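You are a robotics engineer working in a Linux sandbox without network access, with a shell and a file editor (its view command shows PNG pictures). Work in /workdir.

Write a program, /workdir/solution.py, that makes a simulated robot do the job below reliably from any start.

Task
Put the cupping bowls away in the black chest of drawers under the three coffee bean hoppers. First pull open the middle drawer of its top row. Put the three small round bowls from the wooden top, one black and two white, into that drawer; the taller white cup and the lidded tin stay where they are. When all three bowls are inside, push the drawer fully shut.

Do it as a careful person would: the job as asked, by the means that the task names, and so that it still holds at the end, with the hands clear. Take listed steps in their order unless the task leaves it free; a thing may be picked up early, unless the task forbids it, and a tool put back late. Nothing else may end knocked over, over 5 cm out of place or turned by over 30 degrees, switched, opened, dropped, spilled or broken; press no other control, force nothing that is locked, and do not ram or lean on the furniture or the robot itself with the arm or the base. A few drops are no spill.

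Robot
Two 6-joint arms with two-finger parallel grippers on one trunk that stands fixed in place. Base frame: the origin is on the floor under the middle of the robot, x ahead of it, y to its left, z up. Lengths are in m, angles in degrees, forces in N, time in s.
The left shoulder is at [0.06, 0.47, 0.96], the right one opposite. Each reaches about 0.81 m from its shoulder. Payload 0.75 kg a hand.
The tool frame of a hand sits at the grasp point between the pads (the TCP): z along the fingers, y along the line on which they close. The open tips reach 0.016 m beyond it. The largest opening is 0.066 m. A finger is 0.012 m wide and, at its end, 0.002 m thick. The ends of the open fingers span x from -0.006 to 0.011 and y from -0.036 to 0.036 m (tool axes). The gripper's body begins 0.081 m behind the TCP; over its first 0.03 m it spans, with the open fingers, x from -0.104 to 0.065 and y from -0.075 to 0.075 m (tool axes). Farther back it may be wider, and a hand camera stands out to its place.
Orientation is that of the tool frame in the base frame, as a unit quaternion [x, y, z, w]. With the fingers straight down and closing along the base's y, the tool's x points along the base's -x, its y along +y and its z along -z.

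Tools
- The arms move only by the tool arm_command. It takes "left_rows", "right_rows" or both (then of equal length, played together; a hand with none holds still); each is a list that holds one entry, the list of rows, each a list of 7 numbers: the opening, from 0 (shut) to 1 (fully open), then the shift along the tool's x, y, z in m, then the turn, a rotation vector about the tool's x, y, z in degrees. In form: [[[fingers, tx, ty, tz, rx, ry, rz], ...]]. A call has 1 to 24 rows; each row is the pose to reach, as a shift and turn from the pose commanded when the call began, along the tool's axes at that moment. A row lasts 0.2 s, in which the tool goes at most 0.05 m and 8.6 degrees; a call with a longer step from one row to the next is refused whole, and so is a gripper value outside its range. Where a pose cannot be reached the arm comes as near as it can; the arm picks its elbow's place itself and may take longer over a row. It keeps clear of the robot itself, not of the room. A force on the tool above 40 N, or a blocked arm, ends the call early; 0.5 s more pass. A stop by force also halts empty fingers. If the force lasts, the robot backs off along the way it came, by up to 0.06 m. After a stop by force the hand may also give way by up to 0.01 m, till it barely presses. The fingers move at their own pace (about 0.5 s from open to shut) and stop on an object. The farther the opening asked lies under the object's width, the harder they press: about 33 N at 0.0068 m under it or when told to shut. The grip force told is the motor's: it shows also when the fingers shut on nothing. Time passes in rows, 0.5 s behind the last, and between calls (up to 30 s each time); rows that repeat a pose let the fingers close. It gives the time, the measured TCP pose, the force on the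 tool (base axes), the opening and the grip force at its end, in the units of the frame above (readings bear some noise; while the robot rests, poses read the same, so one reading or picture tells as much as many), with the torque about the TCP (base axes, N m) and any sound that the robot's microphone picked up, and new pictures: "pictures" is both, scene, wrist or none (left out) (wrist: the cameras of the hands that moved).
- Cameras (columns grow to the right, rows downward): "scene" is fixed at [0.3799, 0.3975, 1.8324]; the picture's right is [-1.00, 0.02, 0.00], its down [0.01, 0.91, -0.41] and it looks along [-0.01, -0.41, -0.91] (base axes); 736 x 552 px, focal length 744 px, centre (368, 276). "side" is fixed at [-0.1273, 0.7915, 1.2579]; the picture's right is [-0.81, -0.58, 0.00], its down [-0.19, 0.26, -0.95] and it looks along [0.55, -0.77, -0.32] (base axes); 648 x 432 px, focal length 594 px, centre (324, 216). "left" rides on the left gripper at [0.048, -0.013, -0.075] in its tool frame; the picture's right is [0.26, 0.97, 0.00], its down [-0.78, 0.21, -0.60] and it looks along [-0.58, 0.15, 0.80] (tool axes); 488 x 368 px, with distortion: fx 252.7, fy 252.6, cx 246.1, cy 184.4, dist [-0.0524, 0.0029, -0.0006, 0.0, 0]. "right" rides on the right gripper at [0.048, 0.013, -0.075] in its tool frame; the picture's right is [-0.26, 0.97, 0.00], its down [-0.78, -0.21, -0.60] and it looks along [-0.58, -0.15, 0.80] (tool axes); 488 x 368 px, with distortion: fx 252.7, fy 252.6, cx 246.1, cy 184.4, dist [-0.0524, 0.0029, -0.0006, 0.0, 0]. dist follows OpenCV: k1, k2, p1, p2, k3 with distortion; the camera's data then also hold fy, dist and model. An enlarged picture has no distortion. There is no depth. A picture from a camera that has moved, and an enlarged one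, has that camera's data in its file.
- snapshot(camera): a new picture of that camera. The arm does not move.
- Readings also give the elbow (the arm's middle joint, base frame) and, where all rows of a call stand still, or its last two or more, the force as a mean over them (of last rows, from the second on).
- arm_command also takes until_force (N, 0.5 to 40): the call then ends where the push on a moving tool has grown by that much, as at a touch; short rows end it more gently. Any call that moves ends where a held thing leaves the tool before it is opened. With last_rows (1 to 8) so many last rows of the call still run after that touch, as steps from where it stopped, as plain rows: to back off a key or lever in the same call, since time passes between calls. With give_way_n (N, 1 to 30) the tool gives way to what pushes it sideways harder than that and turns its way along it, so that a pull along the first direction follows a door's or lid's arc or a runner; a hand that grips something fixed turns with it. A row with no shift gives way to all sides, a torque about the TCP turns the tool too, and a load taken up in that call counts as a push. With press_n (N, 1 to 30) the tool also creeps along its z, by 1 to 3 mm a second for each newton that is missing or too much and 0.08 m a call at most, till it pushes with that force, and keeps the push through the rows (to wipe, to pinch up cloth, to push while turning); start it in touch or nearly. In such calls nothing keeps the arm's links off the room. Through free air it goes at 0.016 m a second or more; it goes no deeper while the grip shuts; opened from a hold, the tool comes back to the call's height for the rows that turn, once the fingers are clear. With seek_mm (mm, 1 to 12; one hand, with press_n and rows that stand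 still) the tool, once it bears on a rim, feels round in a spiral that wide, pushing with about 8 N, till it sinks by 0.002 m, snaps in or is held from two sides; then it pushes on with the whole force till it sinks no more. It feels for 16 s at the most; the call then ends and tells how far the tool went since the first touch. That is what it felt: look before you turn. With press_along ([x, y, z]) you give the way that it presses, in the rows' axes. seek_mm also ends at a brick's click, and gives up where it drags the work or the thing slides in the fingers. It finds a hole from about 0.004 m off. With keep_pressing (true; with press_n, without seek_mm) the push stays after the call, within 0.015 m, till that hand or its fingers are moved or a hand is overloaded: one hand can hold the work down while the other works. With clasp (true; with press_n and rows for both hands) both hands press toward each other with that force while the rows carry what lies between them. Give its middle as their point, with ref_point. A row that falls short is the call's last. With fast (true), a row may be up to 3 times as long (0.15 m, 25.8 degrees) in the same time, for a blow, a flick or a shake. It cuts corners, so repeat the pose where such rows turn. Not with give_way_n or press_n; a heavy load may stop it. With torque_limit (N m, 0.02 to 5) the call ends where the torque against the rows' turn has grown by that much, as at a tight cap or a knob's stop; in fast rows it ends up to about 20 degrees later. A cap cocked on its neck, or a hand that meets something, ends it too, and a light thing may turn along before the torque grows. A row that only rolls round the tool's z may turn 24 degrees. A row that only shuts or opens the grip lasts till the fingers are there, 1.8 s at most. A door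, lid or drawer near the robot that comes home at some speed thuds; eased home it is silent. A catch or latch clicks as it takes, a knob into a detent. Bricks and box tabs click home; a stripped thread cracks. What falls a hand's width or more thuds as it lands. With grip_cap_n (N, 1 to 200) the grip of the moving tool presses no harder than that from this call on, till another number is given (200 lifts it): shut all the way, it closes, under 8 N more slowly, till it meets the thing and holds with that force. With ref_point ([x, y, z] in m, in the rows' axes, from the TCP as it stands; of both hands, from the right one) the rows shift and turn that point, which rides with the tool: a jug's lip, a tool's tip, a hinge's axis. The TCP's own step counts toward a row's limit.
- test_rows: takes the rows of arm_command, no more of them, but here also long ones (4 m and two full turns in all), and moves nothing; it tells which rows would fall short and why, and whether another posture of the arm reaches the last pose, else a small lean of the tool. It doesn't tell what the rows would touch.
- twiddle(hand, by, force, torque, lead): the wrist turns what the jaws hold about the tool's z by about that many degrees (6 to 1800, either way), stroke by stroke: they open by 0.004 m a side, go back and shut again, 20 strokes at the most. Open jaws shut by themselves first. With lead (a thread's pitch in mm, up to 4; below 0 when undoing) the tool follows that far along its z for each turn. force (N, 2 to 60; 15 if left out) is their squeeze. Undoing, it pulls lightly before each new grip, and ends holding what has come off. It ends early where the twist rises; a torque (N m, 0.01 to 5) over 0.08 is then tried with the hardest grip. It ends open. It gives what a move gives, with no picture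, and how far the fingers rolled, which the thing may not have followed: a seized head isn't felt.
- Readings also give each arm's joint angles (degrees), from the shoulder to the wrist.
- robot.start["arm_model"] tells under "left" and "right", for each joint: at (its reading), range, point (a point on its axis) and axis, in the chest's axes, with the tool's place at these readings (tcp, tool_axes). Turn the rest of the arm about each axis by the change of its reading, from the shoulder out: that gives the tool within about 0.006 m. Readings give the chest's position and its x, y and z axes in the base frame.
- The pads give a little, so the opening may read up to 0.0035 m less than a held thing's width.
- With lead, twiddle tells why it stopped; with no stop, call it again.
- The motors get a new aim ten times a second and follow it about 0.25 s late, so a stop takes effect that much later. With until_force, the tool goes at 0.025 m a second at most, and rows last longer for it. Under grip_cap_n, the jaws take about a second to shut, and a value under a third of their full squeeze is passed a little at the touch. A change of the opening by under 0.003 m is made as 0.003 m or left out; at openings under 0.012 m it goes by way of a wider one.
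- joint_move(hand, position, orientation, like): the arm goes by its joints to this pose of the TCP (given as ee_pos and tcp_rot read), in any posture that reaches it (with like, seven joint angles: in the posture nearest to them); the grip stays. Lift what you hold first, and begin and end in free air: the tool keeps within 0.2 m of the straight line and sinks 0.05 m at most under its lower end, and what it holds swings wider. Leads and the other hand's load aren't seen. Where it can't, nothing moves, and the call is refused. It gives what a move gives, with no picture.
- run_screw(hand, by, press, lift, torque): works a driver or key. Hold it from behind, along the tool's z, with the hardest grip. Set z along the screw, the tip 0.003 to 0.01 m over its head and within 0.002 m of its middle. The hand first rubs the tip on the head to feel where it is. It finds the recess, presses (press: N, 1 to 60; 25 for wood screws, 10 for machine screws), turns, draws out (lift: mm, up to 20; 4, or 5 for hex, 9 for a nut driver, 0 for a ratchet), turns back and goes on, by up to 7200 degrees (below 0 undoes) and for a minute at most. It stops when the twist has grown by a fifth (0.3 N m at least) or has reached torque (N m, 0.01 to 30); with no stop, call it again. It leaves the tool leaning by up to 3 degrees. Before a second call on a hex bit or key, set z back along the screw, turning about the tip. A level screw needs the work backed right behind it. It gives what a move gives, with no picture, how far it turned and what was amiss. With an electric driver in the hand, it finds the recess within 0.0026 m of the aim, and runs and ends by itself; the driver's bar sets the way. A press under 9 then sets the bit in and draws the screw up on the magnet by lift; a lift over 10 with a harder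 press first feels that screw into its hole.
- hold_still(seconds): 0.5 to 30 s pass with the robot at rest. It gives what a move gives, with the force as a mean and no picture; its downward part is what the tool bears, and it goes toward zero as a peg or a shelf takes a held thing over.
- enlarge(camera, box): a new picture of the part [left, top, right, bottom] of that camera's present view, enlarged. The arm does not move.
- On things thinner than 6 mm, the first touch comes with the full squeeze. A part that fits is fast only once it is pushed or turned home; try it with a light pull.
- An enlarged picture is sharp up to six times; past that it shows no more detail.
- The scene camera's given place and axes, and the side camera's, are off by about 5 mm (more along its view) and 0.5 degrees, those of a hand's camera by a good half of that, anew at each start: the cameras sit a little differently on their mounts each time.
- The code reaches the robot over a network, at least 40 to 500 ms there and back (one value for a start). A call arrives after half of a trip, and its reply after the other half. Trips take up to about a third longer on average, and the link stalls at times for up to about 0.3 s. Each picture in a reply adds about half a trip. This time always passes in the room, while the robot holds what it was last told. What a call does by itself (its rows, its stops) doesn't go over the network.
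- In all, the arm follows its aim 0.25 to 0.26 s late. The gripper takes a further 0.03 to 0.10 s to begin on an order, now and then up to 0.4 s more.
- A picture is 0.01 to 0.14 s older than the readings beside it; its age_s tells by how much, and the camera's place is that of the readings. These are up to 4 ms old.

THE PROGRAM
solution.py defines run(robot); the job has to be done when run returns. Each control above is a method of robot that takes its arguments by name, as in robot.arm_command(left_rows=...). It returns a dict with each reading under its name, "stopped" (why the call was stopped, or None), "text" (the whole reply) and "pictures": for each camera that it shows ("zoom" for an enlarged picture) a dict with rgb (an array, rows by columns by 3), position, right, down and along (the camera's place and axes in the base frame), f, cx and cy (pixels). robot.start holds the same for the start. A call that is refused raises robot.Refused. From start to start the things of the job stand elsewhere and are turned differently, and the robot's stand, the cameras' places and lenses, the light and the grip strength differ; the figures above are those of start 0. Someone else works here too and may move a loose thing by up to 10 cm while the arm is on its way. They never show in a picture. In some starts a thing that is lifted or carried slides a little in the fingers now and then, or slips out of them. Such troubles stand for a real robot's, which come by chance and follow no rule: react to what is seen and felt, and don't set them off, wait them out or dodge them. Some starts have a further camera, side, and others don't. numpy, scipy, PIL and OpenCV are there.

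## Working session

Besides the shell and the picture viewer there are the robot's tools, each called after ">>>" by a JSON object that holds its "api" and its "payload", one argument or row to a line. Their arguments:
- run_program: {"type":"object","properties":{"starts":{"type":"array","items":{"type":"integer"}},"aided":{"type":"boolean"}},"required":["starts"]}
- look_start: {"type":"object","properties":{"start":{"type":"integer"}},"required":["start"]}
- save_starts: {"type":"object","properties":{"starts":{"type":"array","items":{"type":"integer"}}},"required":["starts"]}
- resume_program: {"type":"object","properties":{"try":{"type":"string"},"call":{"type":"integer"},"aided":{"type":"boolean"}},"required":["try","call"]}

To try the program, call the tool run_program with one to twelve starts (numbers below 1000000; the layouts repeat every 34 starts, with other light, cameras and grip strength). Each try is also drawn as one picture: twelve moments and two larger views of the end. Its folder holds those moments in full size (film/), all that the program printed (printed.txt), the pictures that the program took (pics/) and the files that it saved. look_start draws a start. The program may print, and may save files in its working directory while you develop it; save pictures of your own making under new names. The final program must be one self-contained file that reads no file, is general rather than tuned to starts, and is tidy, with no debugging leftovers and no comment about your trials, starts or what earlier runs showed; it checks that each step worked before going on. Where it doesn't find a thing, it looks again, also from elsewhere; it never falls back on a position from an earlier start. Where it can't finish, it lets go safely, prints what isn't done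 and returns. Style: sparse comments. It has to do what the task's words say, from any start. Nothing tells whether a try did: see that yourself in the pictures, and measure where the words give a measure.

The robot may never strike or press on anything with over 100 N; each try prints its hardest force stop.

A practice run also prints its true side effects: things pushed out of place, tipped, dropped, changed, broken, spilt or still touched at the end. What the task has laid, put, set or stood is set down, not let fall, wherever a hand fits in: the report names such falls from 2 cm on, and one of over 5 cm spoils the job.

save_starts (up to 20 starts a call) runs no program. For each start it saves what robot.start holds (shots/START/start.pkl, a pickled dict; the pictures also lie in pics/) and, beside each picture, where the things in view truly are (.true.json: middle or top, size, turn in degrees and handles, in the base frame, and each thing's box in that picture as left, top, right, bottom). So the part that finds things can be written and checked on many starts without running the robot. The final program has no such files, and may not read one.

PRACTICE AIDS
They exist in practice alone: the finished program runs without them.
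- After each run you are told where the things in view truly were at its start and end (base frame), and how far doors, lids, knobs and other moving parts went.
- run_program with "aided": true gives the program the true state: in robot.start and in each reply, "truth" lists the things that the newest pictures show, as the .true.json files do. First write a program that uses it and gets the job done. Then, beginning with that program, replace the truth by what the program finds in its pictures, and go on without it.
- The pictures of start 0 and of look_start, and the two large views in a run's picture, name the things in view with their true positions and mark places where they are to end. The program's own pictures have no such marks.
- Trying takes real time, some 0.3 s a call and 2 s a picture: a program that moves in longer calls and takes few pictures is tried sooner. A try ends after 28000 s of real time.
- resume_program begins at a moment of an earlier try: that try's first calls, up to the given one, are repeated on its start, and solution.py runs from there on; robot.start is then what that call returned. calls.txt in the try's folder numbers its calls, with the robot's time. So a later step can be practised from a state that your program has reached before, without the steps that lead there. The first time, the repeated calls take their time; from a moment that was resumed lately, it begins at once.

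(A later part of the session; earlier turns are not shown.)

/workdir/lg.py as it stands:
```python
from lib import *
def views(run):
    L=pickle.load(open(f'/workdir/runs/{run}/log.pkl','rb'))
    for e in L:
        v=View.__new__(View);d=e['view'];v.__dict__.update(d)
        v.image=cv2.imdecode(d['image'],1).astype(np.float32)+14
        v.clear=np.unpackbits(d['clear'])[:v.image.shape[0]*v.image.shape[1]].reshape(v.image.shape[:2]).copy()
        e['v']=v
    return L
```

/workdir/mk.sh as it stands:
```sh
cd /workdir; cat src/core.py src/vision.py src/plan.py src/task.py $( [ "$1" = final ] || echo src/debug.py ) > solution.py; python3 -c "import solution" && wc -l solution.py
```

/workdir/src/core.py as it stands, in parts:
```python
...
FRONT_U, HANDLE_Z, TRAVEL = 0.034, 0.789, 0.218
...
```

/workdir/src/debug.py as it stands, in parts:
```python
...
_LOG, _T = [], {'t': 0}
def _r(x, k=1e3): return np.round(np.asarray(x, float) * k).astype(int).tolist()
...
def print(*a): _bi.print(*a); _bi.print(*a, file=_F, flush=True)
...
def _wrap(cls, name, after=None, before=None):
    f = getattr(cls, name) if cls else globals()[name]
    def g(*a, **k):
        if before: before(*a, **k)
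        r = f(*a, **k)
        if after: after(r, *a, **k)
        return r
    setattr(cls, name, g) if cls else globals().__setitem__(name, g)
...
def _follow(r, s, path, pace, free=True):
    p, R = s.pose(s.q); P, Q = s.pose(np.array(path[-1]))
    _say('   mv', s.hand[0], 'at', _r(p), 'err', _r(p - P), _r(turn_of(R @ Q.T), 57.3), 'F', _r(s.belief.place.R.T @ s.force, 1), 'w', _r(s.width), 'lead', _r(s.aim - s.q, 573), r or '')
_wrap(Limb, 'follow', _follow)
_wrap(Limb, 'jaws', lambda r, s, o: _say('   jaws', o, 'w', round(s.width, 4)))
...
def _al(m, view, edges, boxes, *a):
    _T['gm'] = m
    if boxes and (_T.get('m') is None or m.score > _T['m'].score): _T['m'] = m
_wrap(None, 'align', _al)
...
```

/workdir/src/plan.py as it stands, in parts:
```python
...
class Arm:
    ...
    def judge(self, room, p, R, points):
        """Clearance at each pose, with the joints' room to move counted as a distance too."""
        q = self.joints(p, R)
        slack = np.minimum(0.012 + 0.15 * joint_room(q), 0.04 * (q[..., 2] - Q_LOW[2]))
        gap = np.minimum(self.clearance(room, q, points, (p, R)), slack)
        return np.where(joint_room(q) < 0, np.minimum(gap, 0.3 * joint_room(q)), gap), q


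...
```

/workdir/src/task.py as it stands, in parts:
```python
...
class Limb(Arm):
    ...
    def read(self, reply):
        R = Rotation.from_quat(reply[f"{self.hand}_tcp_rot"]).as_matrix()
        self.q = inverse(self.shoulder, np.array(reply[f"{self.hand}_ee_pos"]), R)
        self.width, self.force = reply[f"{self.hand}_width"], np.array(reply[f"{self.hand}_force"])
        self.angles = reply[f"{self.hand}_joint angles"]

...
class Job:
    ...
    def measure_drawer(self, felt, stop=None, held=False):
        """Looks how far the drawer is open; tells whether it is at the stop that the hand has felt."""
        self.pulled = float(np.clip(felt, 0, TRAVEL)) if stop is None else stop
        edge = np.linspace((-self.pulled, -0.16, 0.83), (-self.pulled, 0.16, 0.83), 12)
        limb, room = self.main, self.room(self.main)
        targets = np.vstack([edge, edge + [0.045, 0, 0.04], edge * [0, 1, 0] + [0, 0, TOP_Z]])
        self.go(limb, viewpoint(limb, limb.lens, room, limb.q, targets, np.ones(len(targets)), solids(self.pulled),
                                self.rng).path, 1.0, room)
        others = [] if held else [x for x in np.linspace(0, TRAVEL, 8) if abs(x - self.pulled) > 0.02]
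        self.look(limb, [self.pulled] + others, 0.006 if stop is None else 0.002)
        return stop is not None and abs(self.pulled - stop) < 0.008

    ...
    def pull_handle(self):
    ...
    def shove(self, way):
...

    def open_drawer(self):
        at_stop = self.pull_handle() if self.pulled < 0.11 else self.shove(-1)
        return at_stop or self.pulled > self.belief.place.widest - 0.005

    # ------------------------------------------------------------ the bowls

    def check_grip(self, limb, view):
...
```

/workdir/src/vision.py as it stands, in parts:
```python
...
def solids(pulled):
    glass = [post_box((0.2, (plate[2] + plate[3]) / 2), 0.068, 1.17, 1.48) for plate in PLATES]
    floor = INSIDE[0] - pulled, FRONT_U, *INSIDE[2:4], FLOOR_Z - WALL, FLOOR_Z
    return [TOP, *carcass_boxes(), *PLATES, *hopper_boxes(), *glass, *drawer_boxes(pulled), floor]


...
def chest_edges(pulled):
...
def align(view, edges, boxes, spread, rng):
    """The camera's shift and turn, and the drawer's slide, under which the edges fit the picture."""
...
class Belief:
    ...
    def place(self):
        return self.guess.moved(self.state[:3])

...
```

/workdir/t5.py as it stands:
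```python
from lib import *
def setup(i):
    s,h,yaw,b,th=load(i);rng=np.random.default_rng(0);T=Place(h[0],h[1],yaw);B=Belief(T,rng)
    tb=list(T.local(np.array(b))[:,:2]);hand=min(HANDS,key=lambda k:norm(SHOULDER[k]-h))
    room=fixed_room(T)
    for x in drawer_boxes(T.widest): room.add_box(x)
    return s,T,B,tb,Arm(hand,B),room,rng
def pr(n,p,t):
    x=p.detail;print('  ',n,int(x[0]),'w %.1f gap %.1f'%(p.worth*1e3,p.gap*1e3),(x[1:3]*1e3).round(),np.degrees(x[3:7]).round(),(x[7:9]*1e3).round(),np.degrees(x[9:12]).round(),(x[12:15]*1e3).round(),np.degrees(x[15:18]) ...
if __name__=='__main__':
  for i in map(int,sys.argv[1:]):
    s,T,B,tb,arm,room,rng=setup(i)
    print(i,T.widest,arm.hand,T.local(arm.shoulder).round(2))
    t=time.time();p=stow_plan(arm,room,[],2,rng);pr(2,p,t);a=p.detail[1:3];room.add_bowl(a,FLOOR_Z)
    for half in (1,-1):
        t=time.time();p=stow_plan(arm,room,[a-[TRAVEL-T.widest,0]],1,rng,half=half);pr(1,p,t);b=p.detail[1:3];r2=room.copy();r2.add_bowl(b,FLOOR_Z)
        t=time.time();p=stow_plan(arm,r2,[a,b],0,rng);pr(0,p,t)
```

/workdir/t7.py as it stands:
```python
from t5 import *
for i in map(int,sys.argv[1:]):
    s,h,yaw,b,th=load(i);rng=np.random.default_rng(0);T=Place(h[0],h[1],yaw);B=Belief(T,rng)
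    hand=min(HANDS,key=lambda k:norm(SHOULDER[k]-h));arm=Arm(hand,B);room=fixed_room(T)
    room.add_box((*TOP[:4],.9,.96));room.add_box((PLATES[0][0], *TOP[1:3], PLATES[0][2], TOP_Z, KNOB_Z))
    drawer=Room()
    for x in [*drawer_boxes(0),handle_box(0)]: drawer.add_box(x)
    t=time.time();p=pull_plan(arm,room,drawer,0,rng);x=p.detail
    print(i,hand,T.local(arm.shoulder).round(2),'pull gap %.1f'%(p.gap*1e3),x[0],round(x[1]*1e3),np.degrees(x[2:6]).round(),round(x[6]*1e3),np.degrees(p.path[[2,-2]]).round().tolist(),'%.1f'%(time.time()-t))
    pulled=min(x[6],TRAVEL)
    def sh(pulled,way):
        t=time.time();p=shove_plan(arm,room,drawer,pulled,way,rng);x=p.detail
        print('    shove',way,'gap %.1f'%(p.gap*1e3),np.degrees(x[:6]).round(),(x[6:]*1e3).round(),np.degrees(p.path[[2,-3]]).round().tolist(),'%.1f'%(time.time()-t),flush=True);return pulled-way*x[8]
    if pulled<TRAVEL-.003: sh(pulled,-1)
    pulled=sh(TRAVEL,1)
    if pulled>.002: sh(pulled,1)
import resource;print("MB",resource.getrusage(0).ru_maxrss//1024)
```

```bash
cd /workdir && python3 - <<'E'
s=open('src/task.py').read()
a='''    def open_drawer(self):
        at_stop = self.pull_handle() if self.pulled < 0.11 else self.shove(-1)
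        return at_stop or self.pulled > self.belief.place.widest - 0.005
'''
b='''    def open_drawer(self):
        def wide():
            return self.pulled > self.belief.place.widest - 0.005

        return wide() or (self.pull_handle() if self.pulled < 0.11 else self.shove(-1)) or wide()
'''
assert a in s
open('src/task.py','w').write(s.replace(a,b))
E
cat > t13.py <<'E'
from lg import *
import glob
res=[]
for run in sorted(glob.glob('runs/01[89]_*'))[int(sys.argv[1])::2]:
    run=os.path.basename(run);L=views(run);rng=np.random.default_rng(0)
    for k,e in enumerate(L):
        if e['step']!='measure_drawer': continue
        true=e['pulled'] if (run,k)!=('019_start148',5) else .203
        spread=np.diag(np.r_[[.004]*3,[.012]*3,.006]**2)
        sup=lambda x:(lambda m:(m.support,x+m.change[6]))(align(e['v'],chest_edges(x),solids(x),spread,rng))
        t=sup(true);o=[sup(x) for x in np.linspace(0,TRAVEL,8)]
        wrong=max(s for s,x in o if abs(x-true)>.015);right=max([s for s,x in o if abs(x-true)<=.015],default=-99)
        print(run,k,round(true*1e3),'true %.0f grid-right %.0f wrong %.0f'%(t[0],right,wrong),'margin %.0f %.0f'%(t[0]-wrong,right-wrong),round(1e3*max((s,x) for s,x in o if abs(x-true)>.015)[1]),flush=True)
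E
nproc; (python3 t13.py 0 > a.txt & python3 t13.py 1 > b.txt; wait); cat a.txt b.txt | sort -k11 -n | head -14; echo; cat a.txt b.txt | awk '$3>30' | sort -k12 -n | head -8
```

```text
2
018_start114 40 0 true 88 grid-right 88 wrong 106 margin -18 -18 27
019_start135 36 0 true 117 grid-right 117 wrong 135 margin -18 -18 28
018_start124 37 0 true 83 grid-right 83 wrong 99 margin -16 -15 28
019_start127 0 0 true 103 grid-right 103 wrong 118 margin -16 -16 28
018_start115 0 4 true 102 grid-right 103 wrong 117 margin -15 -15 27
018_start115 38 0 true 102 grid-right 102 wrong 117 margin -15 -15 27
019_start132 0 0 true 94 grid-right 94 wrong 109 margin -14 -14 28
019_start133 0 0 true 104 grid-right 104 wrong 117 margin -14 -14 28
018_start120 38 0 true 91 grid-right 92 wrong 104 margin -13 -12 27
019_start127 34 0 true 100 grid-right 101 wrong 113 margin -13 -13 27
019_start129 47 3 true 103 grid-right 103 wrong 117 margin -13 -13 27
019_start130 34 0 true 96 grid-right 97 wrong 109 margin -13 -12 27
019_start132 45 0 true 103 grid-right 104 wrong 116 margin -13 -12 26
018_start117 34 0 true 101 grid-right 101 wrong 113 margin -12 -12 26

018_start114 7 216 true 52 grid-right 51 wrong 46 margin 6 5 28
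018_start124 6 211 true 47 grid-right 45 wrong 37 margin 10 9 28
018_start108 7 218 true 33 grid-right 32 wrong 22 margin 11 10 25
018_start124 8 212 true 65 grid-right 64 wrong 50 margin 15 14 29
018_start114 5 212 true 92 grid-right 93 wrong 68 margin 23 25 187
019_start129 7 218 true 42 grid-right 43 wrong 18 margin 25 25 29
019_start148 5 203 true 91 grid-right 89 wrong 63 margin 28 26 26
019_start158 5 195 true 91 grid-right 91 wrong 63 margin 28 27 213
```

```bash
cd /workdir && sed -i "s/def pr(n,p,t):/def pr(n,p,t):\n    print('   elbow',np.degrees(p.path[:,2].min()).round(),end='')/" t5.py && (python3 t5.py 5 13 29 > a.txt & python3 t5.py 9 4 15 > b.txt; wait); cat a.txt b.txt | cut -c1-95
```

```text
5 0.218 right [-0.06 -0.62  0.96]
   elbow 53.0   2 -1 w 6.2 gap 12.1 [2. 2.] [42. 45.  9.  0.] [-23.   1.] [-2.  9. -9.] [-34. -
   elbow 57.0   1 -1 w 7.2 gap 14.8 [-90.  58.] [151.  29.  -3.   2.] [-2. -1.] [-1. -2.  1.] [
   elbow 49.0   0 1 w 1.3 gap 9.0 [-88. -48.] [143.   7. -14.   1.] [ 3. -4.] [-0. -5. -1.] [ 9
   elbow 49.0   1 1 w 1.3 gap 8.9 [-86. -51.] [144.  14. -12.  -3.] [ 3. -3.] [ 0. -9. -6.] [ 8
   elbow 49.0   0 -1 w 3.4 gap 8.0 [-92.  56.] [145.  31.   4.   0.] [-5.  2.] [-0. -3.  3.] [ 
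13 0.218 right [-0.26 -0.52  0.96]
   elbow 57.0   2 -1 w 8.4 gap 13.5 [ 5. -3.] [360.  40.  14.   6.] [1. 2.] [ 7.  8. -3.] [-54.
   elbow 69.0   1 -1 w 10.7 gap 18.4 [-92.  56.] [156.  20.   2.   4.] [-3.  3.] [ 2. -1. -1.] 
   elbow 61.0   0 1 w 6.7 gap 16.0 [-90. -49.] [180.  11. -10.  -1.] [ 0. -2.] [-0. -4. -6.] [ 
   elbow 56.0   1 1 w 6.8 gap 14.0 [-92. -52.] [193.   8.  -8.   2.] [-1. -5.] [-3. -8. -5.] [1
   elbow 60.0   0 -1 w 6.5 gap 13.0 [-90.  54.] [149.  25.  10.  -2.] [-9.  3.] [ 1. -6.  2.] [
29 0.218 left [-0.48  0.13  0.96]
   elbow 95.0   2 -1 w 9.9 gap 14.5 [3. 0.] [46. 47.  5. -3.] [-2.  0.] [-11.   6.  -3.] [-48. 
   elbow 90.0   1 -1 w 9.4 gap 16.9 [-91.  54.] [171.  19.   3.   1.] [ 1. -0.] [-1. -4. -8.] [
   elbow 90.0   0 1 w 7.7 gap 16.0 [-91. -50.] [208.  16. -11.   1.] [-1. -3.] [-1. -4.  1.] [ 
   elbow 92.0   1 1 w 10.9 gap 17.5 [-92. -55.] [202.  20.  -2.   3.] [-2. -3.] [ 0.  2. -1.] [
   elbow 95.0   0 -1 w 7.3 gap 14.5 [-89.  54.] [205.  10.   7.  -1.] [6. 3.] [-4.  6. -7.] [ 1
9 0.218 right [-0.11 -0.57  0.96]
   elbow 68.0   2 -1 w 7.1 gap 11.0 [ 7. -5.] [25. 44. 13.  2.] [ 3. -3.] [-2.  2. -2.] [-62. -
   elbow 70.0   1 -1 w 11.0 gap 18.1 [-92.  55.] [154.  20.   1.   5.] [-3. -0.] [ 0. -0. -1.] 
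   elbow 61.0   0 1 w 6.4 gap 15.5 [-92. -47.] [178.  10. -13.   1.] [ 2. -5.] [ 3. -5. -9.] [ 
   elbow 59.0   1 1 w 6.3 gap 13.1 [-90. -48.] [158.  11.  -9.   0.] [-1. -2.] [-2. -7. -9.] [ 
   elbow 57.0   0 -1 w 5.5 gap 12.5 [-93.  56.] [149.  21.   9.   2.] [-12.   2.] [ 2. -5.  0.]
4 0.218 left [-0.38  0.34  0.96]
   elbow 97.0   2 -1 w 8.9 gap 13.5 [-0.  0.] [362.  43.  14.   3.] [-5. -5.] [ 9. -1. -5.] [-4
   elbow 80.0   1 -1 w 9.5 gap 16.4 [-92.  54.] [163.  21.   3.   1.] [-1.  1.] [-0. -3. -4.] [
   elbow 81.0   0 1 w 7.4 gap 16.0 [-94. -49.] [206.  17. -11.   0.] [-4. -2.] [-0. -1.  1.] [ 
   elbow 90.0   1 1 w 10.0 gap 17.0 [-94. -56.] [202.  20.  -1.   4.] [-3.  0.] [-1.  1. -1.] [
   elbow 87.0   0 -1 w 7.3 gap 16.0 [-92.  51.] [177.   6.  10.   5.] [5. 4.] [-2. -8. -7.] [  
15 0.218 right [-0.16 -0.52  0.96]
   elbow 72.0   2 1 w 8.6 gap 13.5 [3. 4.] [360.  41. -14.   5.] [-4.  4.] [-4. -1. -5.] [-49. 
   elbow 78.0   1 -1 w 10.4 gap 17.4 [-92.  55.] [161.  22.   3.   1.] [-3.  1.] [ 1. -3. -2.] 
   elbow 72.0   0 1 w 7.0 gap 16.0 [-87. -49.] [180.   7. -10.   4.] [ 8. -2.] [  3.  -4. -10.]
   elbow 60.0   1 1 w 8.6 gap 14.5 [-92. -52.] [186.  12.  -5.   4.] [ 5. -2.] [  2.  -6. -11.]
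   elbow 66.0   0 -1 w 6.3 gap 13.0 [-95.  53.] [158.  12.  10.   0.] [-7.  4.] [-1. -3.  4.] [
```

```bash
cd /workdir && sed -i 's/0.04 \* (q\[..., 2\] - Q_LOW\[2\])/0.05 * (q[..., 2] - Q_LOW[2])/' src/plan.py && sed -i 's/for x in np.linspace(0, TRAVEL, 8) if abs(x - self.pulled) > 0.02\]/for x in (0, *np.linspace(0.075, TRAVEL, 6)) if abs(x - self.pulled) > 0.02]/' src/task.py && sed -i 's/np.linspace(0,TRAVEL,8)/(0,*np.linspace(.075,TRAVEL,6))/' t13.py && (python3 t13.py 0 > a.txt & python3 t13.py 1 > b.txt; wait); cat a.txt b.txt | sort -k11 -n | head -8; echo; cat a.txt b.txt | awk '$3>30' | sort -k12 -n | head -5; (python3 t7.py 0 1 2 3 4 5 9 11 > a.txt & python3 t7.py 12 13 15 16 18 26 27 29 > b.txt; wait); cat a.txt b.txt | sed 's/\.0,/,/g; s/\.0\]/]/g' | cut -c1-170
```

```text
018_start115 38 0 true 102 grid-right 102 wrong 97 margin 5 5 78
018_start122 34 0 true 78 grid-right 78 wrong 71 margin 7 7 109
019_start130 0 0 true 110 grid-right 110 wrong 102 margin 8 8 99
018_start108 52 26 true 94 grid-right -99 wrong 85 margin 9 -184 -1
018_start114 40 0 true 88 grid-right 88 wrong 79 margin 9 9 100
018_start117 34 0 true 101 grid-right 100 wrong 92 margin 9 8 128
019_start127 0 0 true 103 grid-right 103 wrong 93 margin 9 9 101
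019_start127 34 0 true 101 grid-right 100 wrong 91 margin 9 9 72

018_start108 7 218 true 31 grid-right 31 wrong 20 margin 11 10 -8
018_start124 6 211 true 46 grid-right 45 wrong 28 margin 18 17 -6
018_start114 7 216 true 50 grid-right 51 wrong 34 margin 16 18 -1
018_start124 8 212 true 65 grid-right 64 wrong 44 margin 21 20 172
019_start128 5 218 true 92 grid-right 91 wrong 64 margin 28 27 201
0 left [-0.38  0.24  0.96] pull gap 7.0 -1.0 0 [ 54.  -0. -34.   0.] 146 [[-48, 31, 127, 116, 42, -66], [-55, 14, 135, 41, 25, -2]] 1.8
    shove -1 gap 1.5 [210.   0.   1.  -3.  25.   2.] [  3. 828.  72.] [[-37, 18, 109, 1, 54, 112], [-37, 23, 107, -13, 74, 122]] 4.2
    shove 1 gap 21.5 [270.  29.   0.  -1.  26.  -0.] [ -1. 837. 185.] [[-70, 1, 140, 47, 39, -17], [-50, 20, 130, 104, 40, -52]] 4.0
    shove 1 gap 18.0 [269.  73.   1.   1.   2.  -1.] [ -1. 826.  33.] [[-55, 33, 132, 119, 65, -76], [-50, 36, 128, 126, 65, -76]] 4.1
1 left [-0.21  0.3   0.96] pull gap 21.0 1.0 -24 [ 58.  17. -15.   5.] 218 [[-38, 40, 110, 64, 70, 131], [-64, 39, 102, 29, 80, 137]] 1.1
    shove 1 gap 22.0 [362.  52.   4.  -2.  27.  -3.] [ -6. 826. 218.] [[-69, 25, 120, 46, 73, -147], [-39, 39, 126, 92, 78, -164]] 2.9
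2 right [-0.26 -0.42  0.96] pull gap 31.0 1.0 0 [60.  0.  0.  0.] 218 [[33, 45, 98, -80, 60, 48], [62, 46, 95, -58, 77, 53]] 1.2
    shove 1 gap 22.0 [91. 77. -1. -0.  4.  1.] [  1. 826. 218.] [[62, 49, 93, -67, 91, 53], [34, 49, 97, -93, 76, 55]] 2.9
3 left [-0.42  0.28  0.96] pull gap 9.0 -1.0 -1 [ 54.   0. -34.  -0.] 194 [[-47, 38, 110, 104, 38, -50], [-60, 20, 125, 36, 30, -1]] 1.2
    shove -1 gap 18.5 [211.  14.   8.  -0.   4.  -9.] [  1. 828.  24.] [[-41, 33, 86, -3, 77, 110], [-39, 28, 94, -13, 71, 116]] 2.9
    shove 1 gap 20.0 [ 8. 37. -1. -7. 40.  0.] [ -1. 828. 217.] [[-69, 12, 131, 62, 39, -128], [-49, 41, 113, 123, 60, -159]] 3.0
4 left [-0.38  0.34  0.96] pull gap 7.0 -1.0 1 [ 53.   0. -34.  -0.] 146 [[-57, 38, 108, 93, 43, -47], [-64, 25, 115, 30, 36, 2]] 1.2
    shove -1 gap 1.5 [210.   1.   0.  -4.  25.   1.] [ -2. 828.  72.] [[-47, 29, 90, -1, 61, 103], [-47, 33, 89, -18, 78, 114]] 2.6
    shove 1 gap 20.0 [-0. 30.  0. -0. 23. -0.] [ -1. 839. 186.] [[-77, 14, 120, 42, 47, -107], [-59, 29, 111, 83, 44, -125]] 2.4
    shove 1 gap 18.0 [271.  73.   1.  -1.   2.  -3.] [ -3. 826.  32.] [[-64, 40, 112, 104, 63, -61], [-59, 42, 110, 112, 62, -63]] 2.4
5 right [-0.06 -0.62  0.96] pull gap 18.0 1.0 -25 [ 61.  29. -14.   7.] 218 [[56, 58, 73, -83, 58, 49], [75, 63, 57, -65, 63, 47]] 1.1
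    shove 1 gap 20.0 [ 69.  51.  30.  16.  28. -11.] [-43. 826. 218.] [[75, 55, 63, -62, 69, 64], [57, 60, 69, -87, 77, 47]] 2.6
9 right [-0.11 -0.57  0.96] pull gap 21.5 1.0 -12 [58. 19. -7.  4.] 218 [[51, 54, 78, -76, 59, 45], [73, 60, 61, -59, 72, 43]] 1.1
    shove 1 gap 22.0 [ 86.  66.  25.   0.  12. -13.] [-12. 826. 218.] [[74, 58, 65, -71, 80, 47], [52, 60, 70, -85, 78, 45]] 2.6
11 right [-0.16 -0.42  0.96] pull gap 21.0 1.0 8 [60. -5. -3. -1.] 218 [[46, 47, 94, -65, 71, 46], [71, 53, 77, -44, 90, 47]] 1.1
    shove 1 gap 22.0 [ 6. 70. -4. -4. 10.  3.] [  5. 826. 218.] [[72, 52, 79, -54, 98, 132], [48, 49, 97, -81, 84, 143]] 2.7
MB 145
12 right [-0.21 -0.28  0.96] pull gap 20.0 -1.0 24 [ 60. -23. -17.  -6.] 209 [[37, 41, 111, -61, 74, -130], [62, 39, 105, -26, 82, -137]] 1.8
    shove -1 gap 18.5 [152.  22.  -5.  -2.  -7.  -3.] [  2. 828.   0.] [[18, 12, 123, 19, 61, -102], [22, 11, 123, 12, 59, -91]] 4.1
    shove 1 gap 20.5 [ -3.  51. -11.   2.  27.   5.] [ 17. 826. 218.] [[68, 26, 118, -40, 77, 146], [39, 38, 126, -86, 79, 163]] 4.3
13 right [-0.26 -0.52  0.96] pull gap 22.0 1.0 0 [60.  0. -0.  0.] 218 [[36, 59, 67, -70, 66, 29], [59, 60, 64, -58, 84, 36]] 1.1
    shove 1 gap 22.0 [180.  80.   4.   0.   1.  -2.] [ -3. 826. 218.] [[60, 61, 68, -75, 92, -49], [36, 61, 69, -89, 76, -51]] 2.7
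15 right [-0.16 -0.52  0.96] pull gap 22.0 1.0 -4 [59.  7. -2.  1.] 218 [[46, 53, 80, -71, 65, 41], [70, 59, 64, -55, 83, 41]] 1.1
    shove 1 gap 22.2 [90. 72. 12. -1.  9. -6.] [ -7. 826. 218.] [[71, 57, 70, -68, 90, 43], [47, 57, 78, -86, 82, 46]] 2.8
16 right [-0.21 -0.47  0.96] pull gap 31.0 1.0 0 [60.  0.  0. -0.] 218 [[41, 50, 86, -71, 66, 41], [66, 55, 76, -54, 85, 45]] 1.2
    shove 1 gap 22.0 [360.  76.  -1.  -0.   3.   1.] [  1. 826. 218.] [[66, 57, 73, -65, 97, 134], [41, 53, 85, -85, 80, 137]] 2.8
18 right [-0.21 -0.37  0.96] pull gap 21.0 1.0 7 [59. -4. -3. -1.] 218 [[39, 41, 107, -73, 64, 52], [68, 44, 98, -47, 80, 53]] 1.2
    shove 1 gap 22.0 [365.  69.  -3.  -3.  10.   3.] [  6. 826. 218.] [[69, 43, 100, -56, 89, 141], [40, 44, 110, -89, 79, 151]] 2.9
26 right [-0.31 -0.28  0.96] pull gap 21.0 1.0 8 [60. -4. -3. -1.] 218 [[20, 35, 124, -97, 55, 63], [59, 32, 128, -60, 65, 67]] 1.1
    shove 1 gap 22.0 [92. 68. -8. -2. 13.  6.] [ 10. 827. 218.] [[58, 32, 126, -62, 78, 64], [21, 41, 124, -109, 76, 75]] 2.6
27 left [-0.42  0.18  0.96] pull gap 9.0 -1.0 -3 [ 54.   0. -34.   0.] 194 [[-35, 32, 126, 129, 37, -68], [-49, 10, 142, 48, 21, -3]] 1.1
    shove -1 gap 18.5 [211.  14.   7.  -0.   4.  -8.] [ -2. 828.  24.] [[-31, 23, 102, -1, 70, 120], [-28, 20, 108, -10, 68, 127]] 2.8
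    shove 1 gap 20.0 [-2. 34.  0. -4. 42.  8.] [ -7. 826. 217.] [[-59, 1, 147, 68, 32, -117], [-42, 39, 122, 123, 65, -156]] 3.0
29 left [-0.48  0.13  0.96] pull gap 14.5 -1.0 -3 [ 57.   1. -28.   1.] 217 [[-25, 34, 122, 142, 37, -72], [-42, 10, 149, 89, 20, -38]] 1.3
    shove 1 gap 20.0 [354.  51.   6.  -0.  27.   0.] [ -5. 826. 218.] [[-53, 10, 152, 104, 45, -146], [-29, 40, 120, 141, 62, -160]] 2.9
MB 145
```

```bash
cd /workdir && python3 - <<'E'
s=open('src/debug.py').read()
s=s.replace("_wrap(Limb, 'follow', _follow)","_wrap(Limb, 'run_along', _follow)").replace("'lead', _r(s.aim - s.q, 573), r or '')","'lead', _r(s.aim - s.q, 573), 'el', _r(s.q[2], 57.3), r or '')")
s=s.replace("m.score > _T['m'].score","m.support > _T['m'].support")
open('src/debug.py','w').write(s)
E
sh mk.sh
```

```text
1635 solution.py
```

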